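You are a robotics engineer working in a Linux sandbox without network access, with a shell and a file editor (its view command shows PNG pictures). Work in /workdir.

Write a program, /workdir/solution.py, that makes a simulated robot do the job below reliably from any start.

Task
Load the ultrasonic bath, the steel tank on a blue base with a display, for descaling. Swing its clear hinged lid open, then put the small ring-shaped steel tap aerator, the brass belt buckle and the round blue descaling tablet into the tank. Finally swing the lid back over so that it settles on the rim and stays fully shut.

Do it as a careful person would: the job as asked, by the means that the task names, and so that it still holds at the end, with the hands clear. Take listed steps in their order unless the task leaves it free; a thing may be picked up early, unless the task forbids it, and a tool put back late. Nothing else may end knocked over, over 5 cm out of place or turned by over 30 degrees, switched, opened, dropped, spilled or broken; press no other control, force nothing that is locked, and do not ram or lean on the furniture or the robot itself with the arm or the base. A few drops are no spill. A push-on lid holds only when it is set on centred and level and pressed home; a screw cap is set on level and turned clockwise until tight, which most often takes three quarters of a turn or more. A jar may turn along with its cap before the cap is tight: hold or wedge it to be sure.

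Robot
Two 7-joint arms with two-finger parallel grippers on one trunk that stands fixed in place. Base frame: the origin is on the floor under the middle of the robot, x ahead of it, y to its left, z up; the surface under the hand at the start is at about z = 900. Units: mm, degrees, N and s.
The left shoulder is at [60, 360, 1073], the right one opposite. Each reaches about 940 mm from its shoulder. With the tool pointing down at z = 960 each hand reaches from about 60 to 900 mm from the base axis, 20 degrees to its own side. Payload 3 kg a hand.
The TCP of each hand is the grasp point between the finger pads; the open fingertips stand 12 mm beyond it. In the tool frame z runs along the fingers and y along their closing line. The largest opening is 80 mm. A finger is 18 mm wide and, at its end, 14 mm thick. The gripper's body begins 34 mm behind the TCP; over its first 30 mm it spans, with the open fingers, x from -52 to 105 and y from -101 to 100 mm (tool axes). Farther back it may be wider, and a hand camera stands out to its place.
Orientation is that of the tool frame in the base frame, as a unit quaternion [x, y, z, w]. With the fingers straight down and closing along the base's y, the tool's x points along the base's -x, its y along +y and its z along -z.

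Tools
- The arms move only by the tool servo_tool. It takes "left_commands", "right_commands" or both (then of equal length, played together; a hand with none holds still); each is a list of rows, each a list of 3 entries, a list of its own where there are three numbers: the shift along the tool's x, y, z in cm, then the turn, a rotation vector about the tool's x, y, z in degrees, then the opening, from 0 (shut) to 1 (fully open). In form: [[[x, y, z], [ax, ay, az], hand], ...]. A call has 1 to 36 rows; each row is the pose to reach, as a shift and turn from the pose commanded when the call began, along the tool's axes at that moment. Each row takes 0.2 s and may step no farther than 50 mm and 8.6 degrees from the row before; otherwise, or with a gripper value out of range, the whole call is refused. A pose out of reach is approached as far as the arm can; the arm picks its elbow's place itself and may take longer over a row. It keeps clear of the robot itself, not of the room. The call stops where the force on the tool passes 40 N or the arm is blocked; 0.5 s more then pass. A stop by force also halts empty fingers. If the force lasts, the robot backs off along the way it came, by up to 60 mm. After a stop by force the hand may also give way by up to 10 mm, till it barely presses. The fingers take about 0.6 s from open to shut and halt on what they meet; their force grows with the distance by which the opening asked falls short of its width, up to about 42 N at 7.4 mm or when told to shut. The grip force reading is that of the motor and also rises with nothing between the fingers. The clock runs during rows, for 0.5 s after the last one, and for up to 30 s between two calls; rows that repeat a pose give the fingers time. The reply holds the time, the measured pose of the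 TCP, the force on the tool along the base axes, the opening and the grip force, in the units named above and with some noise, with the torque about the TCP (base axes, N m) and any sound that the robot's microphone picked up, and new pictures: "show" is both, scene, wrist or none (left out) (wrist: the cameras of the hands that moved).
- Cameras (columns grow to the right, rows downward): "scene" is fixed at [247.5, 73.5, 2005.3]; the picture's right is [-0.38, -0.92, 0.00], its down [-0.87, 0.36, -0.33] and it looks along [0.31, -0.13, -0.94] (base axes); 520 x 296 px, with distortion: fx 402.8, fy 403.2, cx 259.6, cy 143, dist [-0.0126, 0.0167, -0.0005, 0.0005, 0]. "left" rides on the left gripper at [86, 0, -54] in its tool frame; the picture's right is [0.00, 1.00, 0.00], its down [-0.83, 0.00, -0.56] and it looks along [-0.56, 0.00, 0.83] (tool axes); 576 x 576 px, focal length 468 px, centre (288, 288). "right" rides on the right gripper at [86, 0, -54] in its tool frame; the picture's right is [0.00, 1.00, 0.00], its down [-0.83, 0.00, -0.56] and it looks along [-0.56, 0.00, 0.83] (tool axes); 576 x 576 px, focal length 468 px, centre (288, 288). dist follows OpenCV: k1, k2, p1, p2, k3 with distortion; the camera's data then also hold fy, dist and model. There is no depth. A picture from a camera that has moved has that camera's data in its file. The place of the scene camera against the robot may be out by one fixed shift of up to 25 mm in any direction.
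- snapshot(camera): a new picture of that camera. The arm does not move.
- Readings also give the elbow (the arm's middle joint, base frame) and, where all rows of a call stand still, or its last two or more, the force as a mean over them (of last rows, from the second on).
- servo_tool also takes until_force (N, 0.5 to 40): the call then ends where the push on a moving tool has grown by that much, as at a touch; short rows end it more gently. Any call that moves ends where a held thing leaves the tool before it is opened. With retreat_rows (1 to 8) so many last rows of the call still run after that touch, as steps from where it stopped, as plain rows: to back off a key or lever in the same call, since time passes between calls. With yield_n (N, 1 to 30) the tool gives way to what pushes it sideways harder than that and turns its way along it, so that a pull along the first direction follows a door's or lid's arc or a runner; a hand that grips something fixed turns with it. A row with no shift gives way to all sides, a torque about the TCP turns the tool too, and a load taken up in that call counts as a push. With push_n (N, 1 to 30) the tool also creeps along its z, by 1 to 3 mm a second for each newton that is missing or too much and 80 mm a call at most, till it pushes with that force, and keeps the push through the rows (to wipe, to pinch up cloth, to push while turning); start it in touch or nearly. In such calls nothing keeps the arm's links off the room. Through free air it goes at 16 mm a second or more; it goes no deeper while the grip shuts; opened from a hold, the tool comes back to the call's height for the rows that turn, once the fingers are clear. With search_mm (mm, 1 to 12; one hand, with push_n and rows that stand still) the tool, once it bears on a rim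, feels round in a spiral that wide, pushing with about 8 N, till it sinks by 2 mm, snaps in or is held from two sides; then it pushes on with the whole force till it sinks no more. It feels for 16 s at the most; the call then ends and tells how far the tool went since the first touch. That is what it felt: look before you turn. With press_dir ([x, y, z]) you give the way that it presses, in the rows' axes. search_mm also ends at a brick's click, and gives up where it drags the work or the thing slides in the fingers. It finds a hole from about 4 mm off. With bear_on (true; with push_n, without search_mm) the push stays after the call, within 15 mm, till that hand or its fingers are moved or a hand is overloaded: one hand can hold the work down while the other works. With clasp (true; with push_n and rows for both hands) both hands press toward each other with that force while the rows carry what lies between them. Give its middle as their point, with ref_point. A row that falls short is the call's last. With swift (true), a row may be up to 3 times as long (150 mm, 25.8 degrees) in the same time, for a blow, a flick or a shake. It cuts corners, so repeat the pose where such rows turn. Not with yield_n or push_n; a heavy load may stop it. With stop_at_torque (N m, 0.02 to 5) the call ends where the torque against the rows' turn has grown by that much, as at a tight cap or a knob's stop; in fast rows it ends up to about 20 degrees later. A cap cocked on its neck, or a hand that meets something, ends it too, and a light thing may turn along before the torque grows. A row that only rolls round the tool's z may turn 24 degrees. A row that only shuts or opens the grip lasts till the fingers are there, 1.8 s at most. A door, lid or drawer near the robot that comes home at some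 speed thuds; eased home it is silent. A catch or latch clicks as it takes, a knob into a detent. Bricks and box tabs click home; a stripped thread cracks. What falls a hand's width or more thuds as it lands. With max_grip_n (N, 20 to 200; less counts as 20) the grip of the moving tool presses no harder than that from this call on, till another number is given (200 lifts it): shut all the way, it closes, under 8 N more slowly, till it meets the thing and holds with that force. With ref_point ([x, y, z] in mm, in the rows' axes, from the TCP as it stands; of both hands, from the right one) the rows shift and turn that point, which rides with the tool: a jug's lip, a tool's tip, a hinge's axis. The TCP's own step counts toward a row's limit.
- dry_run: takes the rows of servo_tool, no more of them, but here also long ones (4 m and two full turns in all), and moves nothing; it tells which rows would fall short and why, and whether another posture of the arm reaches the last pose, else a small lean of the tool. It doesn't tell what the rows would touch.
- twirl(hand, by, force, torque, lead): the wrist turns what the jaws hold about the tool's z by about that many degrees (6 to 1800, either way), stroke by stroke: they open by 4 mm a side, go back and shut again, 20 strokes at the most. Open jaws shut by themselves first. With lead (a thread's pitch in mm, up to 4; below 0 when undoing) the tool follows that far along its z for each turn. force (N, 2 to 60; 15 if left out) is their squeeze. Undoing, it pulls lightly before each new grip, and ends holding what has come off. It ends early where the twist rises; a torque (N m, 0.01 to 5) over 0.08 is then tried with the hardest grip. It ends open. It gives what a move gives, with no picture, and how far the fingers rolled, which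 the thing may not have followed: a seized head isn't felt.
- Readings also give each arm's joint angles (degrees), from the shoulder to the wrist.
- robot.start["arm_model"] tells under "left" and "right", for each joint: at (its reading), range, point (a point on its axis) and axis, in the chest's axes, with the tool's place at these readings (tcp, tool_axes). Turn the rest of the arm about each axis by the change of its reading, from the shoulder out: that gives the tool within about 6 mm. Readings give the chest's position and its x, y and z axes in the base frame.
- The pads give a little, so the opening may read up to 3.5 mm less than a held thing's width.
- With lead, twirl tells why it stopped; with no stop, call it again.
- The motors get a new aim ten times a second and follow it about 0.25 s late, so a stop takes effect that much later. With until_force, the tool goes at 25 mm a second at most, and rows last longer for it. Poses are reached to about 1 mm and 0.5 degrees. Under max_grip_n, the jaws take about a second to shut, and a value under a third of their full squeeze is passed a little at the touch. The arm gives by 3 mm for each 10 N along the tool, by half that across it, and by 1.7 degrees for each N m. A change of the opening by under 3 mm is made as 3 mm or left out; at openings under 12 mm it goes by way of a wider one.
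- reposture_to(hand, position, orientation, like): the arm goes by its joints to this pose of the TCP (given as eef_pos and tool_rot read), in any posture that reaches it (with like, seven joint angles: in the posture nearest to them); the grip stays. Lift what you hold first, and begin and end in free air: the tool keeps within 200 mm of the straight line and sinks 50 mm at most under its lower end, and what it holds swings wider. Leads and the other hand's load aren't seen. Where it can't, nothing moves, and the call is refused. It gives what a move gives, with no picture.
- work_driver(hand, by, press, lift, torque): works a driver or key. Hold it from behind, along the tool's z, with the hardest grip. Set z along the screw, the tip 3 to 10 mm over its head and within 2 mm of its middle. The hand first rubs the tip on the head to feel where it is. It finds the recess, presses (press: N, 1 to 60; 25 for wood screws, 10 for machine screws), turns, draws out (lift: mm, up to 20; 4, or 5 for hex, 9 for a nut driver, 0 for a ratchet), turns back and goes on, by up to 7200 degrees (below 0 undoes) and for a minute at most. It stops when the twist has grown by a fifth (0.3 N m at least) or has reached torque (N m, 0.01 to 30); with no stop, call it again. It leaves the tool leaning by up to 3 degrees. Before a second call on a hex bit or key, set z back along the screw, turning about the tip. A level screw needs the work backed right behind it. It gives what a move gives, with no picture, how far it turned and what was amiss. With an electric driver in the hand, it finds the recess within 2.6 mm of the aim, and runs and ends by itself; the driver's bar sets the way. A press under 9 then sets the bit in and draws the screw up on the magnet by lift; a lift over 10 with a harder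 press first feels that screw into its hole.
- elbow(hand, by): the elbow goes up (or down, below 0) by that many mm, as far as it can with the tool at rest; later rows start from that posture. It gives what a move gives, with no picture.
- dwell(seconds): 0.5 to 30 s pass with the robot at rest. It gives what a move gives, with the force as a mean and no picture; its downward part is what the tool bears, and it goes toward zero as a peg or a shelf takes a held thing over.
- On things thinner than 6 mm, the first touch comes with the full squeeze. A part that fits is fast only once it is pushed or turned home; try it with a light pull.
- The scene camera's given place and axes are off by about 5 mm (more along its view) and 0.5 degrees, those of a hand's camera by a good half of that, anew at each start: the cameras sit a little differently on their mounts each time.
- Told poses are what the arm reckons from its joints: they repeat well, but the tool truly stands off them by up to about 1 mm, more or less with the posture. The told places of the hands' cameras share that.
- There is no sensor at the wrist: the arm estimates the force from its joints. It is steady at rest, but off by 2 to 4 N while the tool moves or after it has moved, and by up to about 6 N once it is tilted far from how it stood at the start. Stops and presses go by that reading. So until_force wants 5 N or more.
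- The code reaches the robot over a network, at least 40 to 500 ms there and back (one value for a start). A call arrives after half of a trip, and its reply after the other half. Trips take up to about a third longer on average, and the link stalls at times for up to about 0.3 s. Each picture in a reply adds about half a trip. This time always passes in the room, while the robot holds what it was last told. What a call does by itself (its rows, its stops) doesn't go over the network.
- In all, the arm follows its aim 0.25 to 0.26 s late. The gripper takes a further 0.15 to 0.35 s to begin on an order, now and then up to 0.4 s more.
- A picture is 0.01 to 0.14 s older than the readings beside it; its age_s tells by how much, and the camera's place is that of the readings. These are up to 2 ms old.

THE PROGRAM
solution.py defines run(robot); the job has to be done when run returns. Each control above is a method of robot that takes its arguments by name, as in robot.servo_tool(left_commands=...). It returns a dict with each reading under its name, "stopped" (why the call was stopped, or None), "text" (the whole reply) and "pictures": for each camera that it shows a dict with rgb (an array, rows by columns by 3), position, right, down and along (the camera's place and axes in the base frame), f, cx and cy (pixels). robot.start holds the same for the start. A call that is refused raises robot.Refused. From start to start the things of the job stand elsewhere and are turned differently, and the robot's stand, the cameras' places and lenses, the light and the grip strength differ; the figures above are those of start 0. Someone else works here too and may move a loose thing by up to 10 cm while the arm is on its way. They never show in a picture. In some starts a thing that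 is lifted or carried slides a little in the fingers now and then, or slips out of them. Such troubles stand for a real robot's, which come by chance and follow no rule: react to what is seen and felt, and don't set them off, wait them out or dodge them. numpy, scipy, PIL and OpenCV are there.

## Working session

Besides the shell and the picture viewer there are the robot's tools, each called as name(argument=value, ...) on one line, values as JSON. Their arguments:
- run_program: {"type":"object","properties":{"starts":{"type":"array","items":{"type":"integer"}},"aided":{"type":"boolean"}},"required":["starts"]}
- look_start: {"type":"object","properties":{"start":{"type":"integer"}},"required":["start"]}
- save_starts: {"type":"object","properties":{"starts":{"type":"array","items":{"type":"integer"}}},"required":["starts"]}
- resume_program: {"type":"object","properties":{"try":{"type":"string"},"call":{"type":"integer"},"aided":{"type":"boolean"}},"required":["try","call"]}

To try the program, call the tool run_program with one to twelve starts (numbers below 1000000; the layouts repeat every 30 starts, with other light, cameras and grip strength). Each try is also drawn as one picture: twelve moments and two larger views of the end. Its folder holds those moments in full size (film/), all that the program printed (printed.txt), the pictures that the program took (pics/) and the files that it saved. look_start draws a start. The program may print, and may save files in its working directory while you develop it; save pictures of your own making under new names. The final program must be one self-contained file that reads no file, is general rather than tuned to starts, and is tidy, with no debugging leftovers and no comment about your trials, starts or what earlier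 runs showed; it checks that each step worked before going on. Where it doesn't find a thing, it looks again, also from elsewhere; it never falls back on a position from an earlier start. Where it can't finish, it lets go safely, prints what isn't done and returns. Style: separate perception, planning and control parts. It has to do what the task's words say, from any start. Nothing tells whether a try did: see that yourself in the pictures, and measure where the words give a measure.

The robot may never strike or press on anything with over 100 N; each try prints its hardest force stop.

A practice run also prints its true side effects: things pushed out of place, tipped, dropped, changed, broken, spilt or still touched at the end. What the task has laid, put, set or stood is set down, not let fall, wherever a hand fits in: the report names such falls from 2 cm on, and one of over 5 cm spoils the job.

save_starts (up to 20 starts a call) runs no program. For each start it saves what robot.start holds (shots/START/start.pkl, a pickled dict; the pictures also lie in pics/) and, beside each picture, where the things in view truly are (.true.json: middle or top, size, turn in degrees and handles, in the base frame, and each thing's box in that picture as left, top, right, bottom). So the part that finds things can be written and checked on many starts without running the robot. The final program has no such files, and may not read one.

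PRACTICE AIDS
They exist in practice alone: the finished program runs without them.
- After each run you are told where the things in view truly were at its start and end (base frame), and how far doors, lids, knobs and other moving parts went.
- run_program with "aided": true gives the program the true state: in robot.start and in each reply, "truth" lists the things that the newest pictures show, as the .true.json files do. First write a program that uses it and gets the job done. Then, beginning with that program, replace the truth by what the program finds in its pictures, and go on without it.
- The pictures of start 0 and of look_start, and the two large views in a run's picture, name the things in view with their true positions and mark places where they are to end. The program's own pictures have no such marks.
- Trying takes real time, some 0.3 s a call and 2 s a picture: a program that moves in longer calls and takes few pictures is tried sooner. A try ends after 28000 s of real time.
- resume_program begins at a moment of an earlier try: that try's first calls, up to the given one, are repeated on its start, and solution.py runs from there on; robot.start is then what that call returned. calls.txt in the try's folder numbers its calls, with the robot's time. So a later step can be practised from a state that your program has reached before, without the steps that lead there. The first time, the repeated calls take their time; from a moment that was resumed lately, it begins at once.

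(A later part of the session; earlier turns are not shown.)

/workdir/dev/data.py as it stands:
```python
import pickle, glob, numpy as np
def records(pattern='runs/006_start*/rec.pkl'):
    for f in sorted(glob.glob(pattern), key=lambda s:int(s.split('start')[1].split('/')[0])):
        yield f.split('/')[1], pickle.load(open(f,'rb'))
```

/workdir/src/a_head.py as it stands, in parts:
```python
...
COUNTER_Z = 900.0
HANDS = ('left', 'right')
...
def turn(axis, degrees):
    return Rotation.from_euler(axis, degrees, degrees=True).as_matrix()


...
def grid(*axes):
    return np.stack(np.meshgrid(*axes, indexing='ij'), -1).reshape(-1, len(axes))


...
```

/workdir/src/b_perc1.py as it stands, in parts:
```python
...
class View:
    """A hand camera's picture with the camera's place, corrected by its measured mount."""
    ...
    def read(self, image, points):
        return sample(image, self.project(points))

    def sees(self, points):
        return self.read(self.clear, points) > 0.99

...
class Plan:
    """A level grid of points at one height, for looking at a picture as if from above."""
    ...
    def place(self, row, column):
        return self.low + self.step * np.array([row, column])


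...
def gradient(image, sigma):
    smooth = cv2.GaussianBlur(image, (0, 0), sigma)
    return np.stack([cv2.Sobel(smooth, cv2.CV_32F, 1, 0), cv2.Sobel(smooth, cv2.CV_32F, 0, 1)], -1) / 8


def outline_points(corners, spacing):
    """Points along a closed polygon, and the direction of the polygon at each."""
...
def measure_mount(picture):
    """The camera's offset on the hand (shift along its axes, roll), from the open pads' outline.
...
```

```bash
cd /workdir && python dev/t2.py && nproc && ls runs && ls runs/005_start0 && sed -n 1,200p runs/005_start0/printed.txt | cut -c1-260 | head -120
```

```text
006_start1 spread [0.  0.1 0.  0.1] [0.1 0.1 0.1 0.1] minq 0.67 bath [-0.1 -0.4  0. ] 0.62
006_start2 spread [0.2 0.2 0.1 0.2] [0.1 0.1 0.1 0.1] minq 0.65 bath [0.3 1.  0.1] 0.59
006_start3 spread [0.1 0.1 0.1 0.2] [0.1 0.1 0.  0.2] minq 0.58 bath [-0.1 -0.2 -0.1] 0.63
006_start4 spread [0.1 0.1 0.  0.1] [0.  0.1 0.  0. ] minq 0.66 bath [-1.  -0.1  0. ] 0.63
006_start5 spread [0.2 0.1 0.1 0.2] [0.1 0.1 0.1 0.1] minq 0.56 bath [-0.3 -1.1 -0.3] 0.75
006_start6 spread [0.1 0.1 0.  0.2] [0.2 0.1 0.2 0.2] minq 0.54 bath [0.7 0.9 0. ] 0.73
006_start7 spread [0.  0.1 0.1 0.1] [0.1 0.2 0.2 0.1] minq 0.62 bath [-0.4  0.9  0.2] 0.69
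006_start8 spread [0. 0. 0. 0.] [0.1 0.2 0.2 0.1] minq 0.63 bath [-0.  -0.5  0.1] 0.73
006_start9 spread [0.1 0.1 0.  0.1] [0.1 0.1 0.1 0.1] minq 0.60 bath [-0.6 -0.1  0.1] 0.70
006_start10 spread [0.1 0.2 0.  0.1] [0.1 0.1 0.2 0.1] minq 0.65 bath [ 0.7 -1.3 -0.1] 0.76
2
002_start0
003_start0
004_start0
005_start0
006_start1
006_start10
006_start2
006_start3
006_start4
006_start5
006_start6
006_start7
006_start8
006_start9
calls.txt
film
film.png
pics
printed.txt
solution.py
t2.0 right [ 400.2 -330.3 1199.7] err [ 0.2 -0.3 -0.3] 0.2 F[-0.8, -1.5, -0.2] M[-0.03, -0.1, -0.03] w79.9 g0.1 q[6.7, -39.5, -1.3, 136.2, -0.7, 83.4, 5.8] stop=None []
t4.8 left [ 607.    80.  1087.5] err [-0.4  0.   0.5] 0.1 F[-2.4, 0.7, 1.2] M[-0.09, 0.03, -0.2] w79.9 g0.0 q[-21.1, -0.8, 47.2, 128.0, -74.3, 20.2, 91.1] stop=None []
t6.9 left [ 659.8   80.2 1042.1] err [-0.4  0.2 -0.5] 0.1 F[-4.2, 0.4, 0.7] M[-0.06, -0.32, -0.04] w79.9 g0.0 q[-20.7, 15.7, 47.7, 118.8, -90.4, 27.2, 98.3] stop=None []
t9.5 left [ 659.8   80.1 1042.2]  F[-3.8, 0.5, 0.7] M[-0.1, -0.3, -0.19] w59.9 g16.8 q[-20.7, 15.7, 47.7, 118.8, -90.4, 27.2, 98.3] stop=None []
t11.1 left [ 659.8   80.1 1042.2]  F[-3.7, 0.4, 1.0] M[0.02, -0.06, -0.13] w59.9 g16.3 q[-20.7, 15.7, 47.7, 118.8, -90.3, 27.2, 98.2] stop=None []
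t13.1 left [ 664.4   79.9 1084.9] err [-0.4 -0.1 -0.6] 0.2 F[-3.3, -0.4, -1.4] M[-0.04, -0.08, -0.21] w60.1 g17.2 q[-22.6, 11.6, 49.1, 117.9, -79.7, 25.8, 88.9] stop=None []
   lid (15.1, [826.0, 80.0, 1046.0])
t15.1 left [ 680.3   80.1 1125.4] err [-0.   0.1 -0.3] 0.2 F[-2.5, 0.4, -1.2] M[-0.1, -0.03, -0.33] w60.1 g17.2 q[-23.7, 10.6, 50.2, 114.4, -70.5, 26.7, 79.3] stop=None []
   lid (30.3, [826.0, 80.0, 1046.0])
t17.2 left [ 705.4   80.1 1159.5] err [-0.3  0.1 -1. ] 0.2 F[-3.0, -1.9, -2.4] M[-0.1, -0.14, -0.14] w59.9 g16.8 q[-23.4, 13.1, 50.8, 108.3, -65.1, 29.7, 71.6] stop=None []
   lid (45.1, [826.0, 80.0, 1046.0])
t19.2 left [ 739.1   80.  1186.4] err [-0.2  0.  -1.1] 0.4 F[-4.5, -0.3, -1.7] M[-0.04, -0.04, -0.11] w60.1 g17.3 q[-22.7, 19.0, 52.4, 99.6, -64.1, 34.8, 65.8] stop=None []
   lid (60.2, [826.0, 80.0, 1046.0])
t21.3 left [ 778.2   80.  1205.3] err [-0.5  0.   0.3] 0.2 F[-4.7, 0.4, 1.7] M[-0.07, -0.05, -0.15] w60.1 g17.2 q[-18.3, 25.9, 50.6, 89.3, -64.3, 39.2, 60.9] stop=None []
   lid (75.4, [826.0, 80.0, 1046.0])
t23.3 left [ 821.    80.  1211.8] err [-0.2  0.   0.2] 0.1 F[-3.7, 0.9, 2.4] M[-0.17, -0.2, -0.34] w59.9 g21.1 q[-12.6, 33.9, 48.0, 77.3, -65.1, 42.8, 56.0] stop=None []
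   lid (90.3, [826.0, 80.0, 1046.0])
t25.3 left [ 863.    80.1 1207. ] err [-1.1  0.1 -0.1] 0.4 F[-7.5, -0.1, 0.4] M[-0.04, 0.05, -0.38] w59.9 g20.9 q[-6.3, 43.0, 45.5, 63.4, -65.2, 45.9, 50.1] stop=None []
   lid (105.0, [826.0, 80.0, 1046.0])
t27.2 left [ 863.    80.1 1207. ]  F[-2.8, -0.3, 0.3] M[0.06, -0.09, -0.03] w79.9 g0.1 q[-6.3, 42.9, 45.5, 63.5, -65.2, 45.9, 50.1] stop=None []
   lid (105.0, [826.0, 80.0, 1046.0])
t28.6 left [ 787.9   79.9 1270.2] err [-0.3 -0.1 -0.5] 0.3 F[-2.8, -1.5, 0.1] M[0.12, -0.23, -0.04] w79.9 g0.1 q[-15.3, 26.3, 50.3, 80.1, -57.9, 44.9, 52.7] stop=None []
   lid (105.0, [826.0, 80.0, 1046.0])
t33.1 left [ 781.6  240.4 1100.2] err [-0.4  0.4  0.2] 0.4 F[-0.7, -1.3, -0.4] M[0.19, -0.07, -0.01] w79.9 g0.1 q[-23.7, 50.9, 63.0, 59.8, -43.7, 90.9, -63.6] stop=None []
t34.2 left [781.6 239.4 990.3] err [-0.4 -0.6  0.3] 0.3 F[-1.2, -0.3, -1.2] M[0.11, 0.0, -0.02] w79.9 g0.1 q[-28.0, 54.9, 61.0, 72.6, -47.0, 78.2, -59.5] stop=None []
t35.8 left [782.  240.3 934.6] err [ 0.   0.3 -0.4] 0.2 F[0.2, -1.2, -0.5] M[0.15, 0.1, 0.1] w55.9 g0.0 q[-28.5, 58.4, 59.4, 75.7, -50.1, 73.2, -57.9] stop=None []
t38.5 left [782.4 240.5 912.5] err [0.4 0.5 4.5] 0.2 F[0.5, -1.6, 0.7] M[0.35, 0.2, 0.15] w49.0 g0.0 q[-28.1, 59.6, 57.9, 76.3, -50.7, 71.1, -57.6] stop=stopped in row 9 (left hand): the force on the tool changed by as much as was asked; the commanded pose now
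t39.7 left [782.  239.5 916.5] err [ 0.  -0.5  0. ] 0.2 F[0.7, -1.5, -1.2] M[0.29, 0.13, -0.07] w48.9 g0.0 q[-28.1, 59.3, 58.1, 76.3, -50.4, 71.4, -57.6] stop=None []
t41.9 left [782.  239.5 916.4]  F[0.7, -1.6, -1.1] M[0.29, 0.14, -0.07] w22.7 g28.3 q[-28.1, 59.3, 58.1, 76.3, -50.4, 71.4, -57.6] stop=None []
t43.5 left [782.  239.5 916.4]  F[0.7, -1.5, -1.1] M[0.29, 0.14, -0.08] w22.7 g28.5 q[-28.1, 59.3, 58.1, 76.3, -50.4, 71.4, -57.6] stop=None []
t45.8 left [ 781.8  240.7 1099.9] err [-0.2  0.7 -0.1] 0.1 F[0.4, -1.2, -1.7] M[0.17, 0.12, 0.02] w22.7 g28.1 q[-23.8, 50.5, 62.5, 60.3, -43.1, 90.3, -63.4] stop=None []
{'name': 'tap aerator', 'centre': [782.0, 241.0, 1091.0], 'size': [24.0, 24.0, 16.0], 'yaw': 102.0, 'tilt': 0, 'foot_top_z': [1083.0, 1099.0]}
t48.9 left [ 734.4  125.1 1100.1] err [-0.6  0.1  0.1] 0.6 F[-0.6, -1.6, -0.4] M[0.22, 0.05, 0.0] w22.7 g28.5 q[-14.6, 41.6, 53.5, 69.1, -32.4, 84.1, 33.9] stop=None []
t50.4 left [ 734.4  125.4 1040. ] err [-0.6  0.4  0. ] 0.1 F[-1.2, -1.5, 0.0] M[0.23, 0.05, 0.01] w22.7 g28.2 q[-16.0, 42.7, 51.6, 76.4, -33.1, 76.2, 35.7] stop=None []
t53.6 left [ 735.1  125.6 1000.9] err [0.1 0.6 5.9] 0.2 F[-0.6, -1.3, 0.2] M[0.31, 0.0, 0.06] w22.7 g28.2 q[-16.7, 44.9, 51.3, 79.5, -35.5, 72.2, 37.1] stop=stopped in row 12 (left hand): the force on the tool changed by as much as was asked; the commanded pos
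None {'name': 'ultrasonic bath', 'top': [750.0, 80.0, 954.0], 'size': [160.0, 110.0], 'yaw': -90.0}
t54.9 left [ 734.5  124.7 1002.6] err [-0.6 -0.9 -0.3] 0.1 F[-0.8, -0.6, -1.2] M[0.14, 0.05, 0.01] w22.7 g28.1 q[-16.6, 44.8, 51.4, 79.4, -35.3, 72.4, 37.1] stop=None []
t56.3 left [ 734.6  125.  1002.5]  F[-0.4, -0.9, -1.1] M[0.18, 0.06, 0.04] w32.8 g0.1 q[-16.9, 44.9, 51.5, 79.4, -35.0, 72.3, 36.9] stop=None []
t58.5 left [ 734.4  125.2 1120.4] err [-0.6  0.2  0.4] 0.5 F[-0.2, -1.3, -1.7] M[0.24, 0.11, -0.08] w32.8 g0.1 q[-12.8, 40.7, 51.7, 66.0, -30.4, 86.3, 33.1] stop=None []
{'name': 'tap aerator', 'centre': [734.0, 125.0, 962.0], 'size': [24.0, 24.0, 16.0], 'yaw': -168.0, 'tilt': 0, 'foot_top_z': [954.0, 970.0]} {'name': 'ultrasonic bath', 'top': [750.0, 80.0, 954.0], 'size': [160.0, 110.0], 'yaw': -90.0}
t61.1 left [ 560.9  100.3 1100. ] err [-0.1  0.3  0. ] 0.2 F[-1.3, -1.2, -1.5] M[0.18, -0.01, 0.01] w79.9 g0.1 q[-48.8, 7.4, 78.8, 112.2, -7.8, 66.4, 53.0] stop=None []
t62.4 left [560.1  99.5 990.3] err [-0.9 -0.5  0.3] 0.2 F[0.3, -1.8, -1.2] M[0.18, 0.2, -0.05] w79.9 g0.0 q[-35.4, 18.6, 65.9, 120.2, -20.9, 53.9, 62.0] stop=None []
t64.0 left [560.4  99.6 934.9] err [-0.6 -0.4 -0.1] 0.3 F[0.0, -1.1, -0.9] M[0.23, 0.13, 0.01] w72.9 g0.1 q[-30.0, 25.0, 59.7, 122.0, -28.9, 48.6, 67.1] stop=None []
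t66.5 left [560.8  99.7 912.2] err [-0.2 -0.3  4.2] 0.2 F[-0.9, -1.5, 0.4] M[0.22, 0.07, -0.05] w72.9 g0.0 q[-27.3, 27.2, 56.4, 122.3, -31.5, 46.5, 68.7] stop=stopped in row 9 (left hand): the force on the tool changed by as much as was asked; the commanded po
t67.8 left [560.6  99.7 913.4] err [-0.4 -0.3  0.2] 0.3 F[-0.8, -1.6, -0.3] M[0.2, 0.11, -0.08] w72.9 g0.0 q[-27.5, 27.1, 56.5, 122.3, -31.3, 46.5, 68.6] stop=None []
t70.1 left [560.6  99.8 913.5]  F[-0.2, -1.5, -0.4] M[0.21, 0.08, -0.06] w44.2 g27.5 q[-27.5, 26.9, 56.5, 122.5, -31.4, 46.1, 68.7] stop=None []
t71.7 left [560.6  99.8 913.5]  F[-0.2, -1.5, -0.4] M[0.21, 0.07, -0.07] w44.2 g28.2 q[-27.5, 26.9, 56.5, 122.5, -31.4, 46.1, 68.7] stop=None []
t74.0 left [ 559.7   99.9 1100.4] err [-1.3 -0.1  0.4] 0.2 F[0.1, -2.9, -2.1] M[0.35, 0.03, 0.02] w44.2 g28.2 q[-47.8, 5.8, 77.3, 112.4, -6.1, 66.2, 51.9] stop=None []
{'name': 'brass belt buckle', 'centre': [560.0, 100.0, 1091.0], 'size': [50.0, 53.0, 11.0], 'yaw': -70.0, 'tilt': 0, 'foot_top_z': [1086.0, 1097.0]}
t76.0 left [ 739.1   49.2 1100.6] err [-0.9 -0.8  0.6] 0.4 F[-0.9, -1.5, -2.5] M[0.11, 0.08, -0.01] w44.2 g26.8 q[-15.8, 47.5, 60.0, 68.7, -25.2, 73.3, 35.3] stop=None []
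t77.4 left [ 738.9   50.2 1040.8] err [-1.1  0.2  0.8] 0.3 F[-1.6, -0.7, -0.6] M[0.08, -0.06, 0.08] w44.2 g28.0 q[-17.3, 48.9, 57.9, 75.8, -25.9, 65.7, 35.2] stop=None []
t81.7 left [739.   49.5 978.4] err [-1.  -0.5 18.4] 0.7 F[-0.7, -0.8, 1.1] M[0.06, 0.02, 0.07] w44.2 g27.5 q[-17.8, 52.5, 56.4, 80.3, -28.7, 58.7, 35.4] stop=stopped in row 18 (left hand): the force on the tool changed by as much as was asked; the commanded po
{'name': 'brass belt buckle', 'centre': [739.0, 46.0, 970.0], 'size': [50.0, 53.0, 11.0], 'yaw': -91.0, 'tilt': 18, 'foot_top_z': [957.0, 983.0]} {'name': 'ultrasonic bath', 'top': [750.0, 80.0, 954.0], 'size': [160.0, 110.0], 'yaw': -90.0}
t83.0 left [739.1  50.1 979.7] err [ 0.1  0.6 -0.7] 0.5 F[-0.6, -1.2, -0.9] M[0.14, 0.02, 0.05] w44.2 g27.6 q[-17.0, 52.5, 55.9, 79.0, -28.5, 60.3, 36.0] stop=None []
t84.5 left [739.1  50.2 979.7]  F[-0.7, -1.1, -0.7] M[0.14, 0.02, 0.05] w54.3 g0.1 q[-17.0, 52.5, 55.9, 79.1, -28.5, 60.3, 36.0] stop=None []
t87.2 left [ 740.7   49.7 1119.5] err [ 0.7 -0.3 -0.5] 0.5 F[0.6, -2.0, -1.3] M[0.21, 0.04, -0.04] w54.3 g0.0 q[-13.6, 47.2, 59.0, 64.5, -24.4, 77.0, 35.3] stop=None []
{'name': 'brass belt buckle', 'centre': [739.0, 45.0, 958.0], 'size': [50.0, 53.0, 11.0], 'yaw': -89.0, 'tilt': 0, 'foot_top_z': [953.0, 963.0]} {'name': 'ultrasonic bath', 'top': [750.0, 80.0, 954.0], 'size': [160.0, 110.0], 'yaw': -90.0}
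t89.9 left [ 450.9  297.3 1202. ] err [ 0.9 -2.7  2. ] 0.5 F[-0.1, -2.5, -0.6] M[0.38, 0.1, 0.06] w54.3 g0.0 q[-110.2, 45.0, 137.4, 126.7, -28.7, 90.0, 37.2] stop=None []
t91.5 right [ 414.5 -224.6 1100.1] err [-0.5  0.4  0.1] 0.0 F[-0.8, 0.2, -0.4] M[0.11, -0.06, -0.16] w79.9 g0.0 q[10.5, -31.5, 9.2, 144.8, 5.2, 66.6, 16.3] stop=None []
t92.7 right [ 414.8 -225.   990.4] err [-0.2  0.   0.4] 0.1 F[-1.6, -1.3, 1.1] M[0.08, -0.24, -0.14] w79.9 g0.0 q[10.5, -23.2, 10.7, 155.3, 5.7, 47.7, 16.5] stop=None []
t94.2 right [ 414.5 -224.6  934.7] err [-0.5  0.4 -0.3] 0.0 F[-0.5, -1.3, 0.3] M[-0.02, -0.09, -0.26] w65.0 g0.1 q[10.1, -15.7, 11.6, 158.5, 5.2, 37.0, 17.1] stop=None []
t96.9 right [ 414.1 -224.2  912.4] err [-0.9  0.8  4.4] 0.0 F[-1.0, -0.9, 0.0] M[-0.02, -0.2, 0.02] w65.0 g0.2 q[9.8, -12.0, 12.0, 159.3, 4.7, 32.6, 17.6] stop=stopped in row 9 (right hand): the force on the tool changed by as much as was asked; the commanded 
t98.1 right [ 415.9 -225.6  916.2] err [ 0.9 -0.6 -0.2] 0.0 F[-1.0, -0.1, -0.8] M[-0.04, -0.31, -0.1] w65.0 g0.0 q[9.7, -12.5, 11.8, 159.1, 4.7, 33.3, 17.3] stop=None []
t100.3 right [ 416.  -225.6  916.1]  F[-1.1, -0.4, -0.8] M[-0.01, -0.32, -0.09] w37.0 g26.5 q[9.7, -12.5, 11.8, 159.1, 4.7, 33.3, 17.3] stop=None []
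t101.9 right [ 416.  -225.6  916.1]  F[-1.0, -0.1, -0.8] M[-0.03, -0.31, -0.07] w37.0 g26.2 q[9.7, -12.5, 11.8, 159.1, 4.7, 33.3, 17.3] stop=None []
t104.2 right [ 415.5 -225.8 1099.5] err [ 0.5 -0.8 -0.5] 0.1 F[-1.4, 0.0, -0.9] M[-0.07, -0.28, -0.05] w37.0 g26.1 q[10.3, -31.5, 9.2, 144.8, 5.3, 66.5, 16.1] stop=None []
{'name': 'descaling tablet', 'centre': [415.0, -226.0, 1092.0], 'size': [38.0, 37.0, 16.0], 'yaw': 170.0, 'tilt': 0, 'foot_top_z': [1084.0, 1100.0]}
t109.0 right [ 735.7  115.8 1098.9] err [ 0.7 -0.2 -1.1] 0.2 F[-1.9, -1.6, -1.4] M[0.16, -0.31, -0.12] w37.0 g26.4 q[24.6, 46.5, 15.7, 52.4, -0.2, 62.8, 31.8] stop=None []
t110.5 right [ 735.4  115.4 1039.3] err [ 0.4 -0.6 -0.7] 0.2 F[-0.5, -0.6, -1.0] M[0.07, -0.04, -0.21] w37.0 g26.0 q[23.8, 46.6, 15.6, 61.1, 0.2, 54.2, 30.8] stop=None []
t114.1 right [735.9 115.3 988.8] err [ 0.9 -0.7 28.8] 0.2 F[0.0, -1.3, -0.2] M[0.25, 0.14, -0.03] w37.0 g26.2 q[23.6, 48.7, 15.3, 64.8, 0.2, 48.5, 30.0] stop=stopped in row 15 (right hand): the force on the tool changed by as much as was asked; the commanded p
{'name': 'descaling tablet', 'centre': [737.0, 118.0, 981.0], 'size': [38.0, 37.0, 16.0], 'yaw': 171.0, 'tilt': 22, 'foot_top_z': [965.0, 997.0]} {'name': 'ultrasonic bath', 'top': [750.0, 80.0, 954.0], 'size': [160.0, 110.0], 'yaw': -90.0}
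t116.2 right [735.7 115.5 991.5] err [-0.2  0.2  0.7] 0.2 F[-0.1, -1.7, -2.2] M[0.43, 0.02, -0.12] w37.0 g26.1 q[23.7, 48.5, 15.3, 64.7, 0.3, 48.8, 30.0] stop=None []
t117.5 right [735.7 115.5 991.5]  F[-0.2, -0.8, -0.9] M[0.27, -0.03, -0.12] w46.9 g0.0 q[23.5, 48.8, 15.5, 64.3, 0.5, 49.3, 29.9] stop=None []
t120.0 right [ 735.2  115.6 1120.7] err [ 0.2 -0.4  0.7] 0.4 F[0.1, -0.8, -2.3] M[0.14, 0.27, -0.13] w46.9 g0.2 q[25.4, 47.8, 15.2, 46.7, 0.2, 67.4, 32.1] stop=None []
{'name': 'descaling tablet', 'centre': [739.0, 117.0, 978.0], 'size': [38.0, 37.0, 16.0], 'yaw': 175.0, 'tilt': 0, 'foot_top_z': [970.0, 986.0]} {'name': 'ultrasonic bath', 'top': [750.0, 80.0, 954.0], 'size': [160.0, 110.0], 'yaw': -90.0}
t124.4 right [ 400.9 -329.9 1201.6] err [0.9 0.1 1.6] 0.4 F[-1.1, -0.5, -0.6] M[-0.02, -0.04, -0.04] w46.9 g0.1 q[3.4, -39.2, 1.1, 135.6, 0.9, 83.7, 4.0] stop=None []
t128.0 left [ 789.6   80.3 1270.7] err [1.4 0.3 0. ] 0.7 F[-2.7, 0.6, 0.2] M[0.05, -0.01, -0.14] w79.9 g0.0 q[-111.6, -30.2, 121.2, 82.5, 12.0, 33.4, 17.6] stop=None []
   lid (105.0, [826.0, 80.0, 1046.0])
t131.2 left [ 865.5   79.  1206.4] err [ 1.4 -1.  -0.7] 0.7 F[-1.3, 1.3, 0.7] M[-0.02, 0.1, -0.17] w79.9 g0.1 q[-128.5, -45.2, 130.8, 65.5, 21.6, 33.9, 14.1] stop=None []
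   lid (105.0, [826.0, 80.0, 1046.0])
t133.8 left [ 865.7   79.5 1206.4]  F[-1.1, 0.1, 0.8] M[0.19, 0.0, 0.28] w60.1 g16.8 q[-128.6, -45.1, 130.9, 65.6, 21.7, 33.8, 14.0] stop=None []
t135.9 left [ 865.8   79.5 1206.6]  F[-1.6, 0.3, 1.4] M[0.06, 0.11, 0.27] w59.9 g20.9 q[-128.6, -45.1, 131.0, 65.7, 21.8, 33.7, 13.9] stop=None []
t138.1 left [ 822.7   79.5 1211.2] err [ 1.5 -0.5 -0.4] 0.5 F[-1.2, 1.4, 1.1] M[0.16, -0.02, 0.52] w59.9 g21.0 q[-119.2, -36.4, 127.6, 80.6, 16.4, 28.3, 15.9] stop=None []
   lid (89.9, [827.0, 80.0, 1046.0])
t140.1 left [ 779.5   79.9 1205.4] err [ 0.8 -0.1  0.4] 0.3 F[-1.2, 2.6, 3.6] M[0.12, -0.03, 0.47] w59.9 g21.3 q[-107.8, -30.6, 120.3, 93.3, 12.7, 23.5, 18.6] stop=None []
   lid (74.3, [826.0, 80.0, 1046.0])
t142.2 left [ 740.3   79.2 1187.5] err [ 1.  -0.8 -0. ] 0.5 F[-2.3, 0.4, 3.7] M[0.11, 0.07, 0.49] w60.1 g21.0 q[-96.3, -27.3, 112.4, 104.0, 9.3, 18.9, 21.9] stop=None []
   lid (59.2, [826.0, 80.0, 1046.0])
t144.3 left [ 706.3   78.7 1160.6] err [ 0.6 -1.3  0.1] 0.5 F[-2.0, 1.4, 2.5] M[-0.19, -0.05, -0.4] w59.9 g21.0 q[-86.8, -25.6, 105.8, 113.2, 5.4, 14.0, 26.5] stop=None []
   lid (44.3, [825.0, 79.0, 1046.0])
t146.3 left [ 680.9   79.  1126.4] err [ 0.6 -1.   0.7] 0.3 F[-1.6, 1.4, 1.1] M[-0.18, -0.08, -0.28] w59.9 g20.5 q[-81.3, -26.6, 102.5, 120.4, 5.6, 8.8, 28.5] stop=None []
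   lid (29.4, [825.0, 79.0, 1046.0])
t148.4 left [ 665.1   78.9 1085.7] err [ 0.3 -1.1  0.2] 0.5 F[-2.1, -0.3, 1.9] M[0.04, -0.07, 0.41] w59.9 g20.9 q[-81.3, -28.4, 104.6, 125.3, 6.8, 3.6, 29.9] stop=None []
   lid (14.3, [825.0, 80.0, 1046.0])
t150.4 left [ 660.2   78.8 1046.7] err [-0.  -1.2  4.1] 0.4 F[-3.0, -1.5, 9.3] M[-0.16, -0.24, 0.01] w59.9 g21.0 q[-85.4, -31.1, 110.0, 127.5, 8.2, -1.7, 31.3] stop=None ['heard: thud']
   lid (-0.0, [825.0, 80.0, 1046.0])
t152.3 left [ 660.1   78.8 1046.7]  F[-2.2, -0.1, 0.5] M[-0.06, 0.07, 0.03] w79.9 g0.0 q[-85.3, -31.1, 109.9, 127.6, 8.2, -1.7, 31.3] stop=None []
   lid (-0.0, [826.0, 80.0, 1046.0])
t153.4 left [ 608.2   79.9 1087.4] err [ 0.8 -0.1  0.4] 0.5 F[0.0, -0.8, 0.1] M[0.02, 0.13, -0.08] w79.9 g0.0 q[-61.8, -29.6, 89.4, 135.0, 8.8, 3.1, 30.8] stop=None []
t155.4 left [ 561.    78.4 1201.4] err [ 1.  -1.6  1.4] 0.4 F[0.3, -1.8, -0.9] M[0.21, 0.16, -0.05] w79.9 g0.0 q[-76.3, -11.7, 98.8, 96.0, 11.7, 82.7, 21.3] stop=None []
   lid (-0.0, [826.0, 80.0, 1046.0])
```

View /workdir/view/m.jpg

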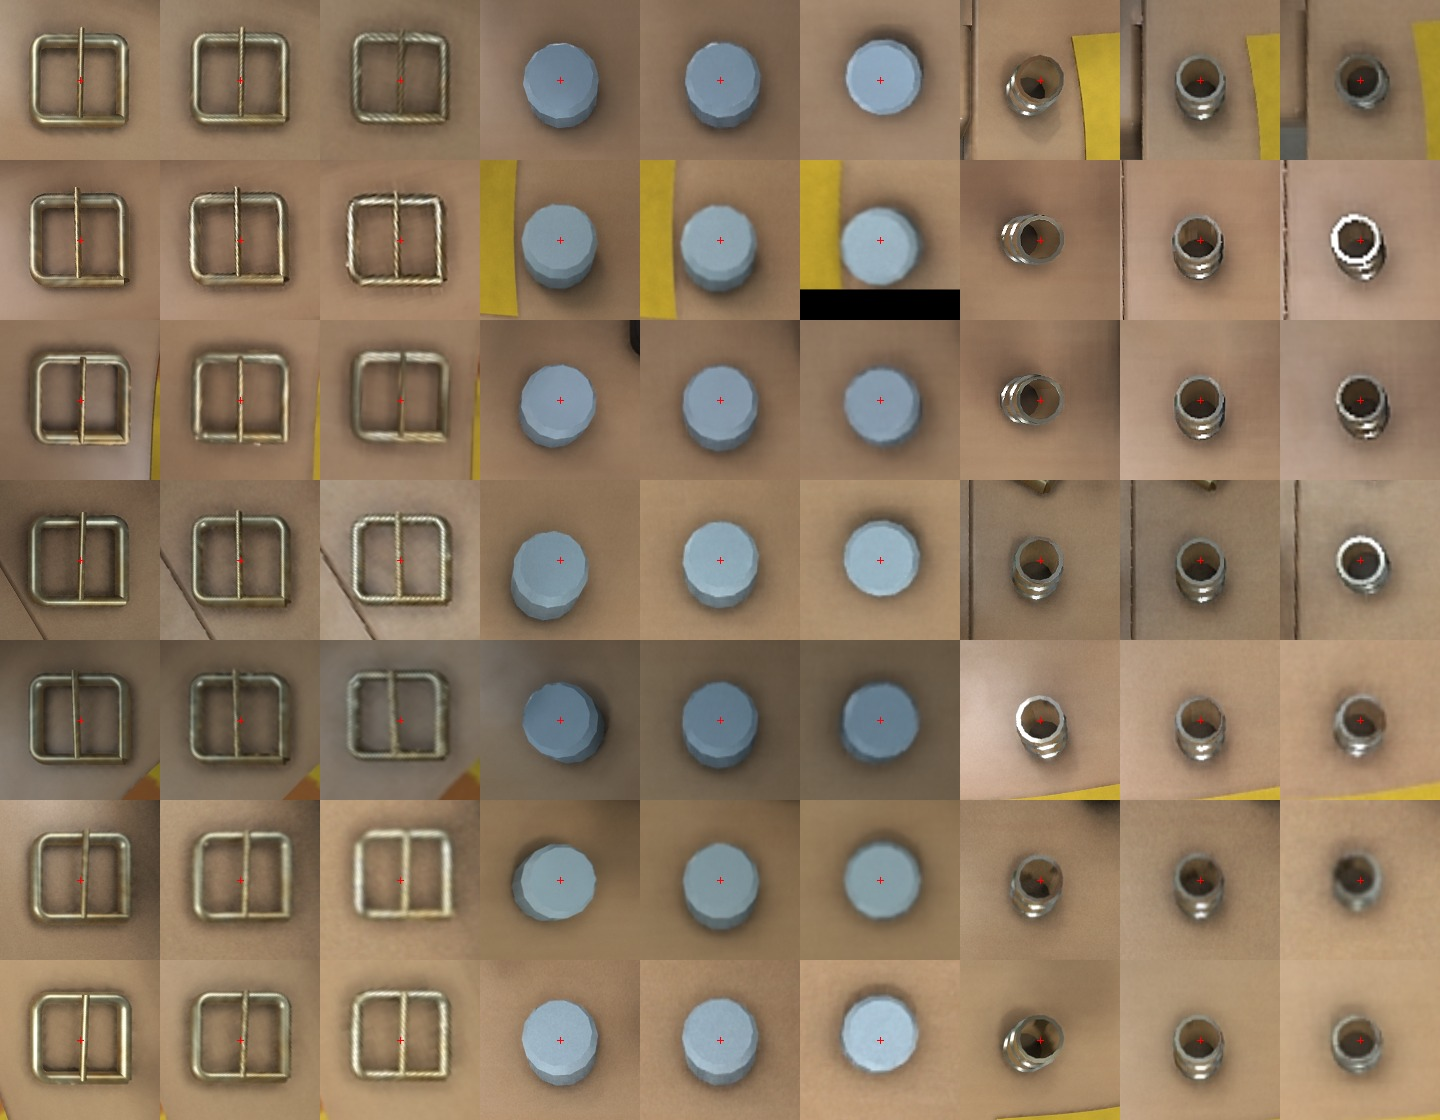

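```bash
cd /workdir && cat > dev/t3.py <<'E'
import sys; sys.path.insert(0,'dev')
from data import *
import cv2
ims=[]
for name,rec in records():
    for r in rec:
        if r['tag']=='survey' and r['hand']=='left':
            ims.append(cv2.resize(np.ascontiguousarray(r['pic']['rgb'][::-1,::-1,::-1]),(400,400),interpolation=cv2.INTER_AREA))
    print(name,[(n[:4],r['truth'][n]['centre'][:2]) for n in ('tap aerator','brass belt buckle','descaling tablet')], r['truth']['ultrasonic bath lid']['pivot'])
for name,rec in list(records())[:2]:
    for r in rec:
        if r['tag']=='survey' and r['hand']=='right':
            ims.append(cv2.resize(np.ascontiguousarray(r['pic']['rgb'][::-1,::-1,::-1]),(400,400),interpolation=cv2.INTER_AREA))
cv2.imwrite('view/m.jpg',np.vstack([np.hstack(ims[i:i+4]) for i in range(0,12,4)]),[1,92])
E
python dev/t3.py
```

```text
006_start1 [('tap ', [466.0, 269.0]), ('bras', [559.0, 161.0]), ('desc', [339.0, -128.0])] [826.0, 80.0, 1046.0]
006_start2 [('tap ', [645.0, 260.0]), ('bras', [560.0, 113.0]), ('desc', [301.0, -26.0])] [826.0, 80.0, 1046.0]
006_start3 [('tap ', [658.0, 240.0]), ('bras', [425.0, -43.0]), ('desc', [535.0, -108.0])] [826.0, 80.0, 1046.0]
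006_start4 [('tap ', [522.0, 263.0]), ('bras', [599.0, 266.0]), ('desc', [387.0, -187.0])] [776.0, 80.0, 1046.0]
006_start5 [('tap ', [585.0, 92.0]), ('bras', [604.0, 9.0]), ('desc', [533.0, -333.0])] [876.0, -20.0, 1046.0]
006_start6 [('tap ', [534.0, 155.0]), ('bras', [533.0, 67.0]), ('desc', [460.0, -178.0])] [776.0, 30.0, 1046.0]
006_start7 [('tap ', [536.0, 179.0]), ('bras', [559.0, 76.0]), ('desc', [434.0, -294.0])] [826.0, 30.0, 1046.0]
006_start8 [('tap ', [616.0, 229.0]), ('bras', [505.0, 201.0]), ('desc', [288.0, -91.0])] [776.0, 30.0, 1046.0]
006_start9 [('tap ', [484.0, 227.0]), ('bras', [515.0, 103.0]), ('desc', [437.0, -193.0])] [776.0, 30.0, 1046.0]
006_start10 [('tap ', [416.0, 170.0]), ('bras', [311.0, -137.0]), ('desc', [476.0, -290.0])] [776.0, -20.0, 1046.0]
```

View /workdir/view/m.jpg

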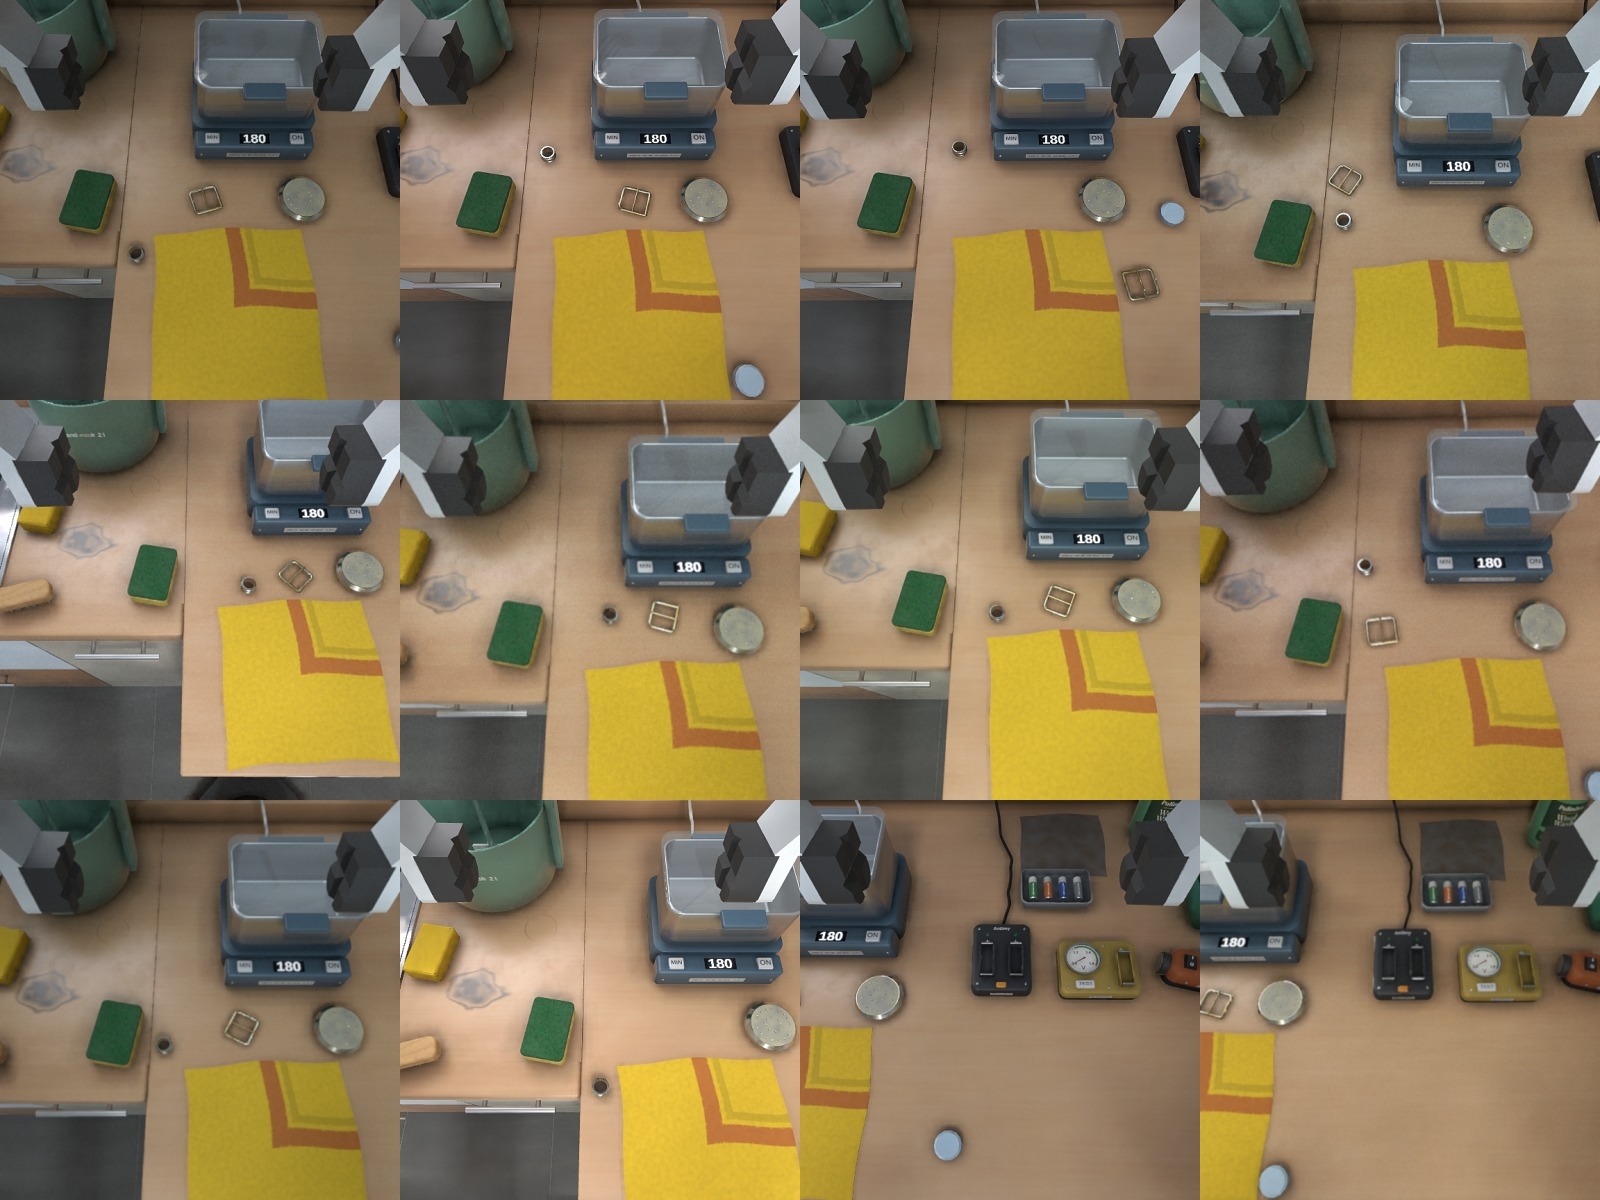

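```bash
cd /workdir && grep -o "stop=stopped.*" runs/005_start0/printed.txt | head -2 | cut -c1-600; cat > src/c_perc2.py <<'E'


def circle(radius):
    angles = np.radians(np.arange(0, 360, 10))
    return outline_points(radius * np.column_stack([np.cos(angles), np.sin(angles)]), 1.0)


def buckle_frame():
    corners = np.array([(-20.5, -22), (17, -22), (20.5, -18.5), (20.5, 18.5), (17, 22), (-20.5, 22)])
    frame, prong = outline_points(corners, 1.0), outline_points(np.array([(-18.0, 0), (20.0, 0)]), 2.0)
    return np.vstack([frame[0], prong[0]]), np.vstack([frame[1], prong[1]])


@dataclass(frozen=True, eq=False)
class Kind:
    name: str
    outline: tuple
    outline_z: float
    radius: float
    yaws: tuple
    blur: float


AERATOR = Kind('tap aerator', circle(11.2), 16.0, 12.0, (0,), 1.0)
BUCKLE = Kind('brass belt buckle', buckle_frame(), 4.0, 34.0, tuple(range(0, 180, 6)), 1.8)
TABLET = Kind('descaling tablet', circle(18.3), 15.0, 19.0, (0,), 1.0)


def edge_field(colours, blur, floor=0.02):
    """Each point's edge as a vector at twice its angle, of length 1 where it is distinct."""
    gray = colours.mean(-1)
    channels = [gray] + [2.0 * (colours[..., k] - gray) for k in range(3)]
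    slopes = [gradient(c, 0.8) for c in channels]
    doubled = sum(np.dstack([s[..., 1] ** 2 - s[..., 0] ** 2, 2 * s[..., 0] * s[..., 1]]) for s in slopes)
    energy = sum((s ** 2).sum(-1) for s in slopes)
    doubled, energy = (cv2.GaussianBlur(a, (0, 0), blur) for a in (doubled, energy))
    return doubled / (energy + floor ** 2)[..., None]


def match_outline(edges, outline, yaw):
    points, along = (a @ turn('z', yaw)[:2, :2].T for a in outline)
    half = int(np.abs(points).max()) + 2
    kernel = np.zeros((2 * half + 1, 2 * half + 1, 2), np.float32)
    doubled = np.column_stack([along[:, 1] ** 2 - along[:, 0] ** 2, -2 * along[:, 0] * along[:, 1]])
    np.add.at(kernel, tuple((np.round(points).astype(int) + half).T), doubled / len(points))
    return sum(cv2.filter2D(edges[..., k], -1, kernel[..., k]) for k in range(2))


def scan(view, kind, low, high, floor=COUNTER_Z, fl=0.02):
    plan = Plan(low, high, floor + kind.outline_z, 1.0)
    colours = view.read(view.log, plan.points)
    seen = cv2.erode(view.sees(plan.points).astype(np.uint8), np.ones((7, 7)))
    edges = edge_field(colours, kind.blur, fl) * seen[..., None]
    matches = np.stack([match_outline(edges, kind.outline, yaw) for yaw in kind.yaws])
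    score = matches.max(0)
    peaks = np.argwhere((score == cv2.dilate(score, np.ones((25, 25)))) & (score > 0.15))
    return sorted([(float(score[r, c]), plan.place(r, c), kind.yaws[matches[:, r, c].argmax()]) for r, c in peaks], key=lambda s: -s[0])
E
cat > dev/t4.py <<'E'
import sys,time; sys.path.insert(0,'dev')
from data import *
exec(open('src/a_head.py').read()+open('src/b_perc1.py').read()+open('src/c_perc2.py').read())
np.set_printoptions(precision=1,suppress=True,linewidth=200)
def views():
  for name,rec in records():
    m={h:np.median([measure_mount(r['pic'])[0] for r in [r for r in rec if r['hand']==h][:2]],0) for h in HANDS}
    for r in rec: yield name,r,View(r['pic'],r['tcp'],m[r['hand']])
if __name__=='__main__':
  V=list(views())
  for kind in (AERATOR,BUCKLE,TABLET):
   for fl in (0.02,0.04):
    res={}
    t0=time.time()
    for name,r,v in V:
        if kind.name not in r['truth']: continue
        t=r['truth'][kind.name]; c=np.array(t['centre'])
        tag=r['tag'].split()[0]
        if tag=='survey': lo,hi=(220,-550),(950,550)
        elif r['tag'].endswith(kind.name): lo,hi=c[:2]-130,c[:2]+130
        else: continue
        s=scan(v,kind,lo,hi,fl=fl)
        vis=v.sees(c+grid([-25,25],[-25,25],[0])).all()
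        tr=[a for a in s if np.linalg.norm(a[1]-c[:2])<8]; fa=[a for a in s if np.linalg.norm(a[1]-c[:2])>=8]
        d=res.setdefault(tag,dict(t=[],f=[],e=[],fp=[]))
        if vis: d['t'].append(tr[0][0] if tr else 0); d['e'].append(np.linalg.norm(tr[0][1]-c[:2]) if tr else 99)
        d['f'].append(fa[0][0] if fa else 0)
    print(kind.name,fl,f'{time.time()-t0:.0f}s')
    for tag,d in res.items(): print('  ',tag,'true',np.round(100*np.sort(d['t'])).astype(int),'false',np.round(100*np.sort(d['f'])[::-1][:8]).astype(int),'err',np.sort(d['e'])[::-1][:4])
E
python dev/t4.py
```

```text
stop=stopped in row 9 (left hand): the force on the tool changed by as much as was asked; the commanded pose now lies on the row's line, as far along as the tool got ["stopped in row 9 (left hand): the force on the tool changed by as much as was asked; the commanded pose now lies on the row's line, as far along as the tool got"]
stop=stopped in row 12 (left hand): the force on the tool changed by as much as was asked; the commanded pose now lies on the row's line, as far along as the tool got ["stopped in row 12 (left hand): the force on the tool changed by as much as was asked; the commanded pose now lies on the row's line, as far along as the tool got"]
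tap aerator 0.02 6s
   survey true [82 84 84 85 86 87 88 92 92 94 94] false [85 83 82 82 81 81 80 79] err [3.6 3.6 3.  2.2]
   look true [86 86 86 88 90 92 92 92 92 93] false [55 53 52 52 51 49 49 47] err [2.2 2.2 2.  1.4]
   hover true [85 86 86 87 88 88 89 89 90 92] false [50 49 45 43 42 42 41 40] err [2.2 1.4 1.4 1. ]
tap aerator 0.04 6s
   survey true [74 78 79 80 81 82 83 90 90 91 92] false [80 79 78 77 76 76 76 74] err [3.6 3.6 3.  2.2]
   look true [81 81 83 83 87 87 88 89 89 90] false [49 47 47 47 46 46 41 41] err [2.2 2.  1.4 1.4]
   hover true [81 82 82 83 84 84 85 85 86 90] false [43 43 43 40 39 39 39 39] err [2.2 1.4 1.4 1. ]
brass belt buckle 0.02 46s
   survey true [62 64 67 68 68 70 72 72 74 76 76 77 79 80] false [57 56 56 55 55 55 54 54] err [5.4 4.5 4.5 4. ]
   look true [69 70 74 75 76 76 77 77 80 80] false [55 54 53 47 45 44 44 44] err [3.2 2.2 2.  1.4]
   hover true [71 73 74 74 76 76 77 77 78 79] false [56 52 50 48 47 46 45 43] err [3.2 2.2 2.2 2. ]
brass belt buckle 0.04 44s
   survey true [54 58 60 62 63 65 67 67 69 72 73 75 76 77] false [53 53 53 52 52 52 51 49] err [5.1 4.5 4.  3.6]
   look true [64 65 71 72 72 73 73 73 76 77] false [49 48 46 45 43 41 41 41] err [3.2 2.2 2.  2. ]
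   hover true [66 70 71 72 72 72 74 74 75 76] false [54 50 45 44 43 43 42 41] err [3.2 2.2 2.2 2.2]
descaling tablet 0.02 5s
   survey true [95 95 95 96 96 96 97 97 97] false [66 65 64 64 64 62 62 61] err [3.6 2.2 2.  2. ]
   look true [94 95 95 95 95 95 95 95 95 96] false [60 48 48 47 45 39 32 32] err [3.2 3.  2.2 2.2]
   hover true [94 94 94 94 95 95 95 95 95 95] false [56 45 44 38 38 35 35 32] err [7.8 3.  2.2 2.2]
descaling tablet 0.04 6s
   survey true [92 92 92 93 93 94 94 94 94] false [57 56 55 55 55 54 53 53] err [3.6 2.2 2.  2. ]
   look true [90 91 91 92 92 92 92 92 92 92] false [53 38 38 37 36 35 30 30] err [3.  3.  2.2 2.2]
   hover true [90 90 91 91 91 91 91 92 92 93] false [45 44 39 35 35 35 31 31] err [7.8 3.  2.2 2.2]
```

```bash
cd /workdir && cat > dev/t5.py <<'E'
import sys; sys.path.insert(0,'dev')
from t4 import *
V=list(views()); rows=[]
for kind in (AERATOR,BUCKLE,TABLET):
    F=[]
    for name,r,v in V:
        if kind.name not in r['truth'] or r['tag'] not in ('survey','park','bath') : continue
        c=np.array(r['truth'][kind.name]['centre'])
        s=scan(v,kind,(220,-550),(950,550))
        for a in [a for a in s if np.linalg.norm(a[1]-c[:2])>=8][:2]:
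            g=grid(np.arange(-50,50,1.),np.arange(-50,50,1.),[0]).reshape(100,100,3)+[*a[1],900+kind.outline_z]
            im=v.read(v.rgb,g)[::-1,::-1,::-1].copy(); cv2.putText(im,f'{a[0]:.2f}',(2,12),0,.45,(0,0,255)); F.append((a[0],im))
    F.sort(key=lambda a:-a[0]); F=F[:56:2]
    rows+= [np.hstack([f[1] for f in F[:14]]),np.hstack([f[1] for f in F[14:28]])]
cv2.imwrite('view/m.jpg',np.vstack(rows),[1,92])
E
python dev/t5.py
```

```text
(no output)
```

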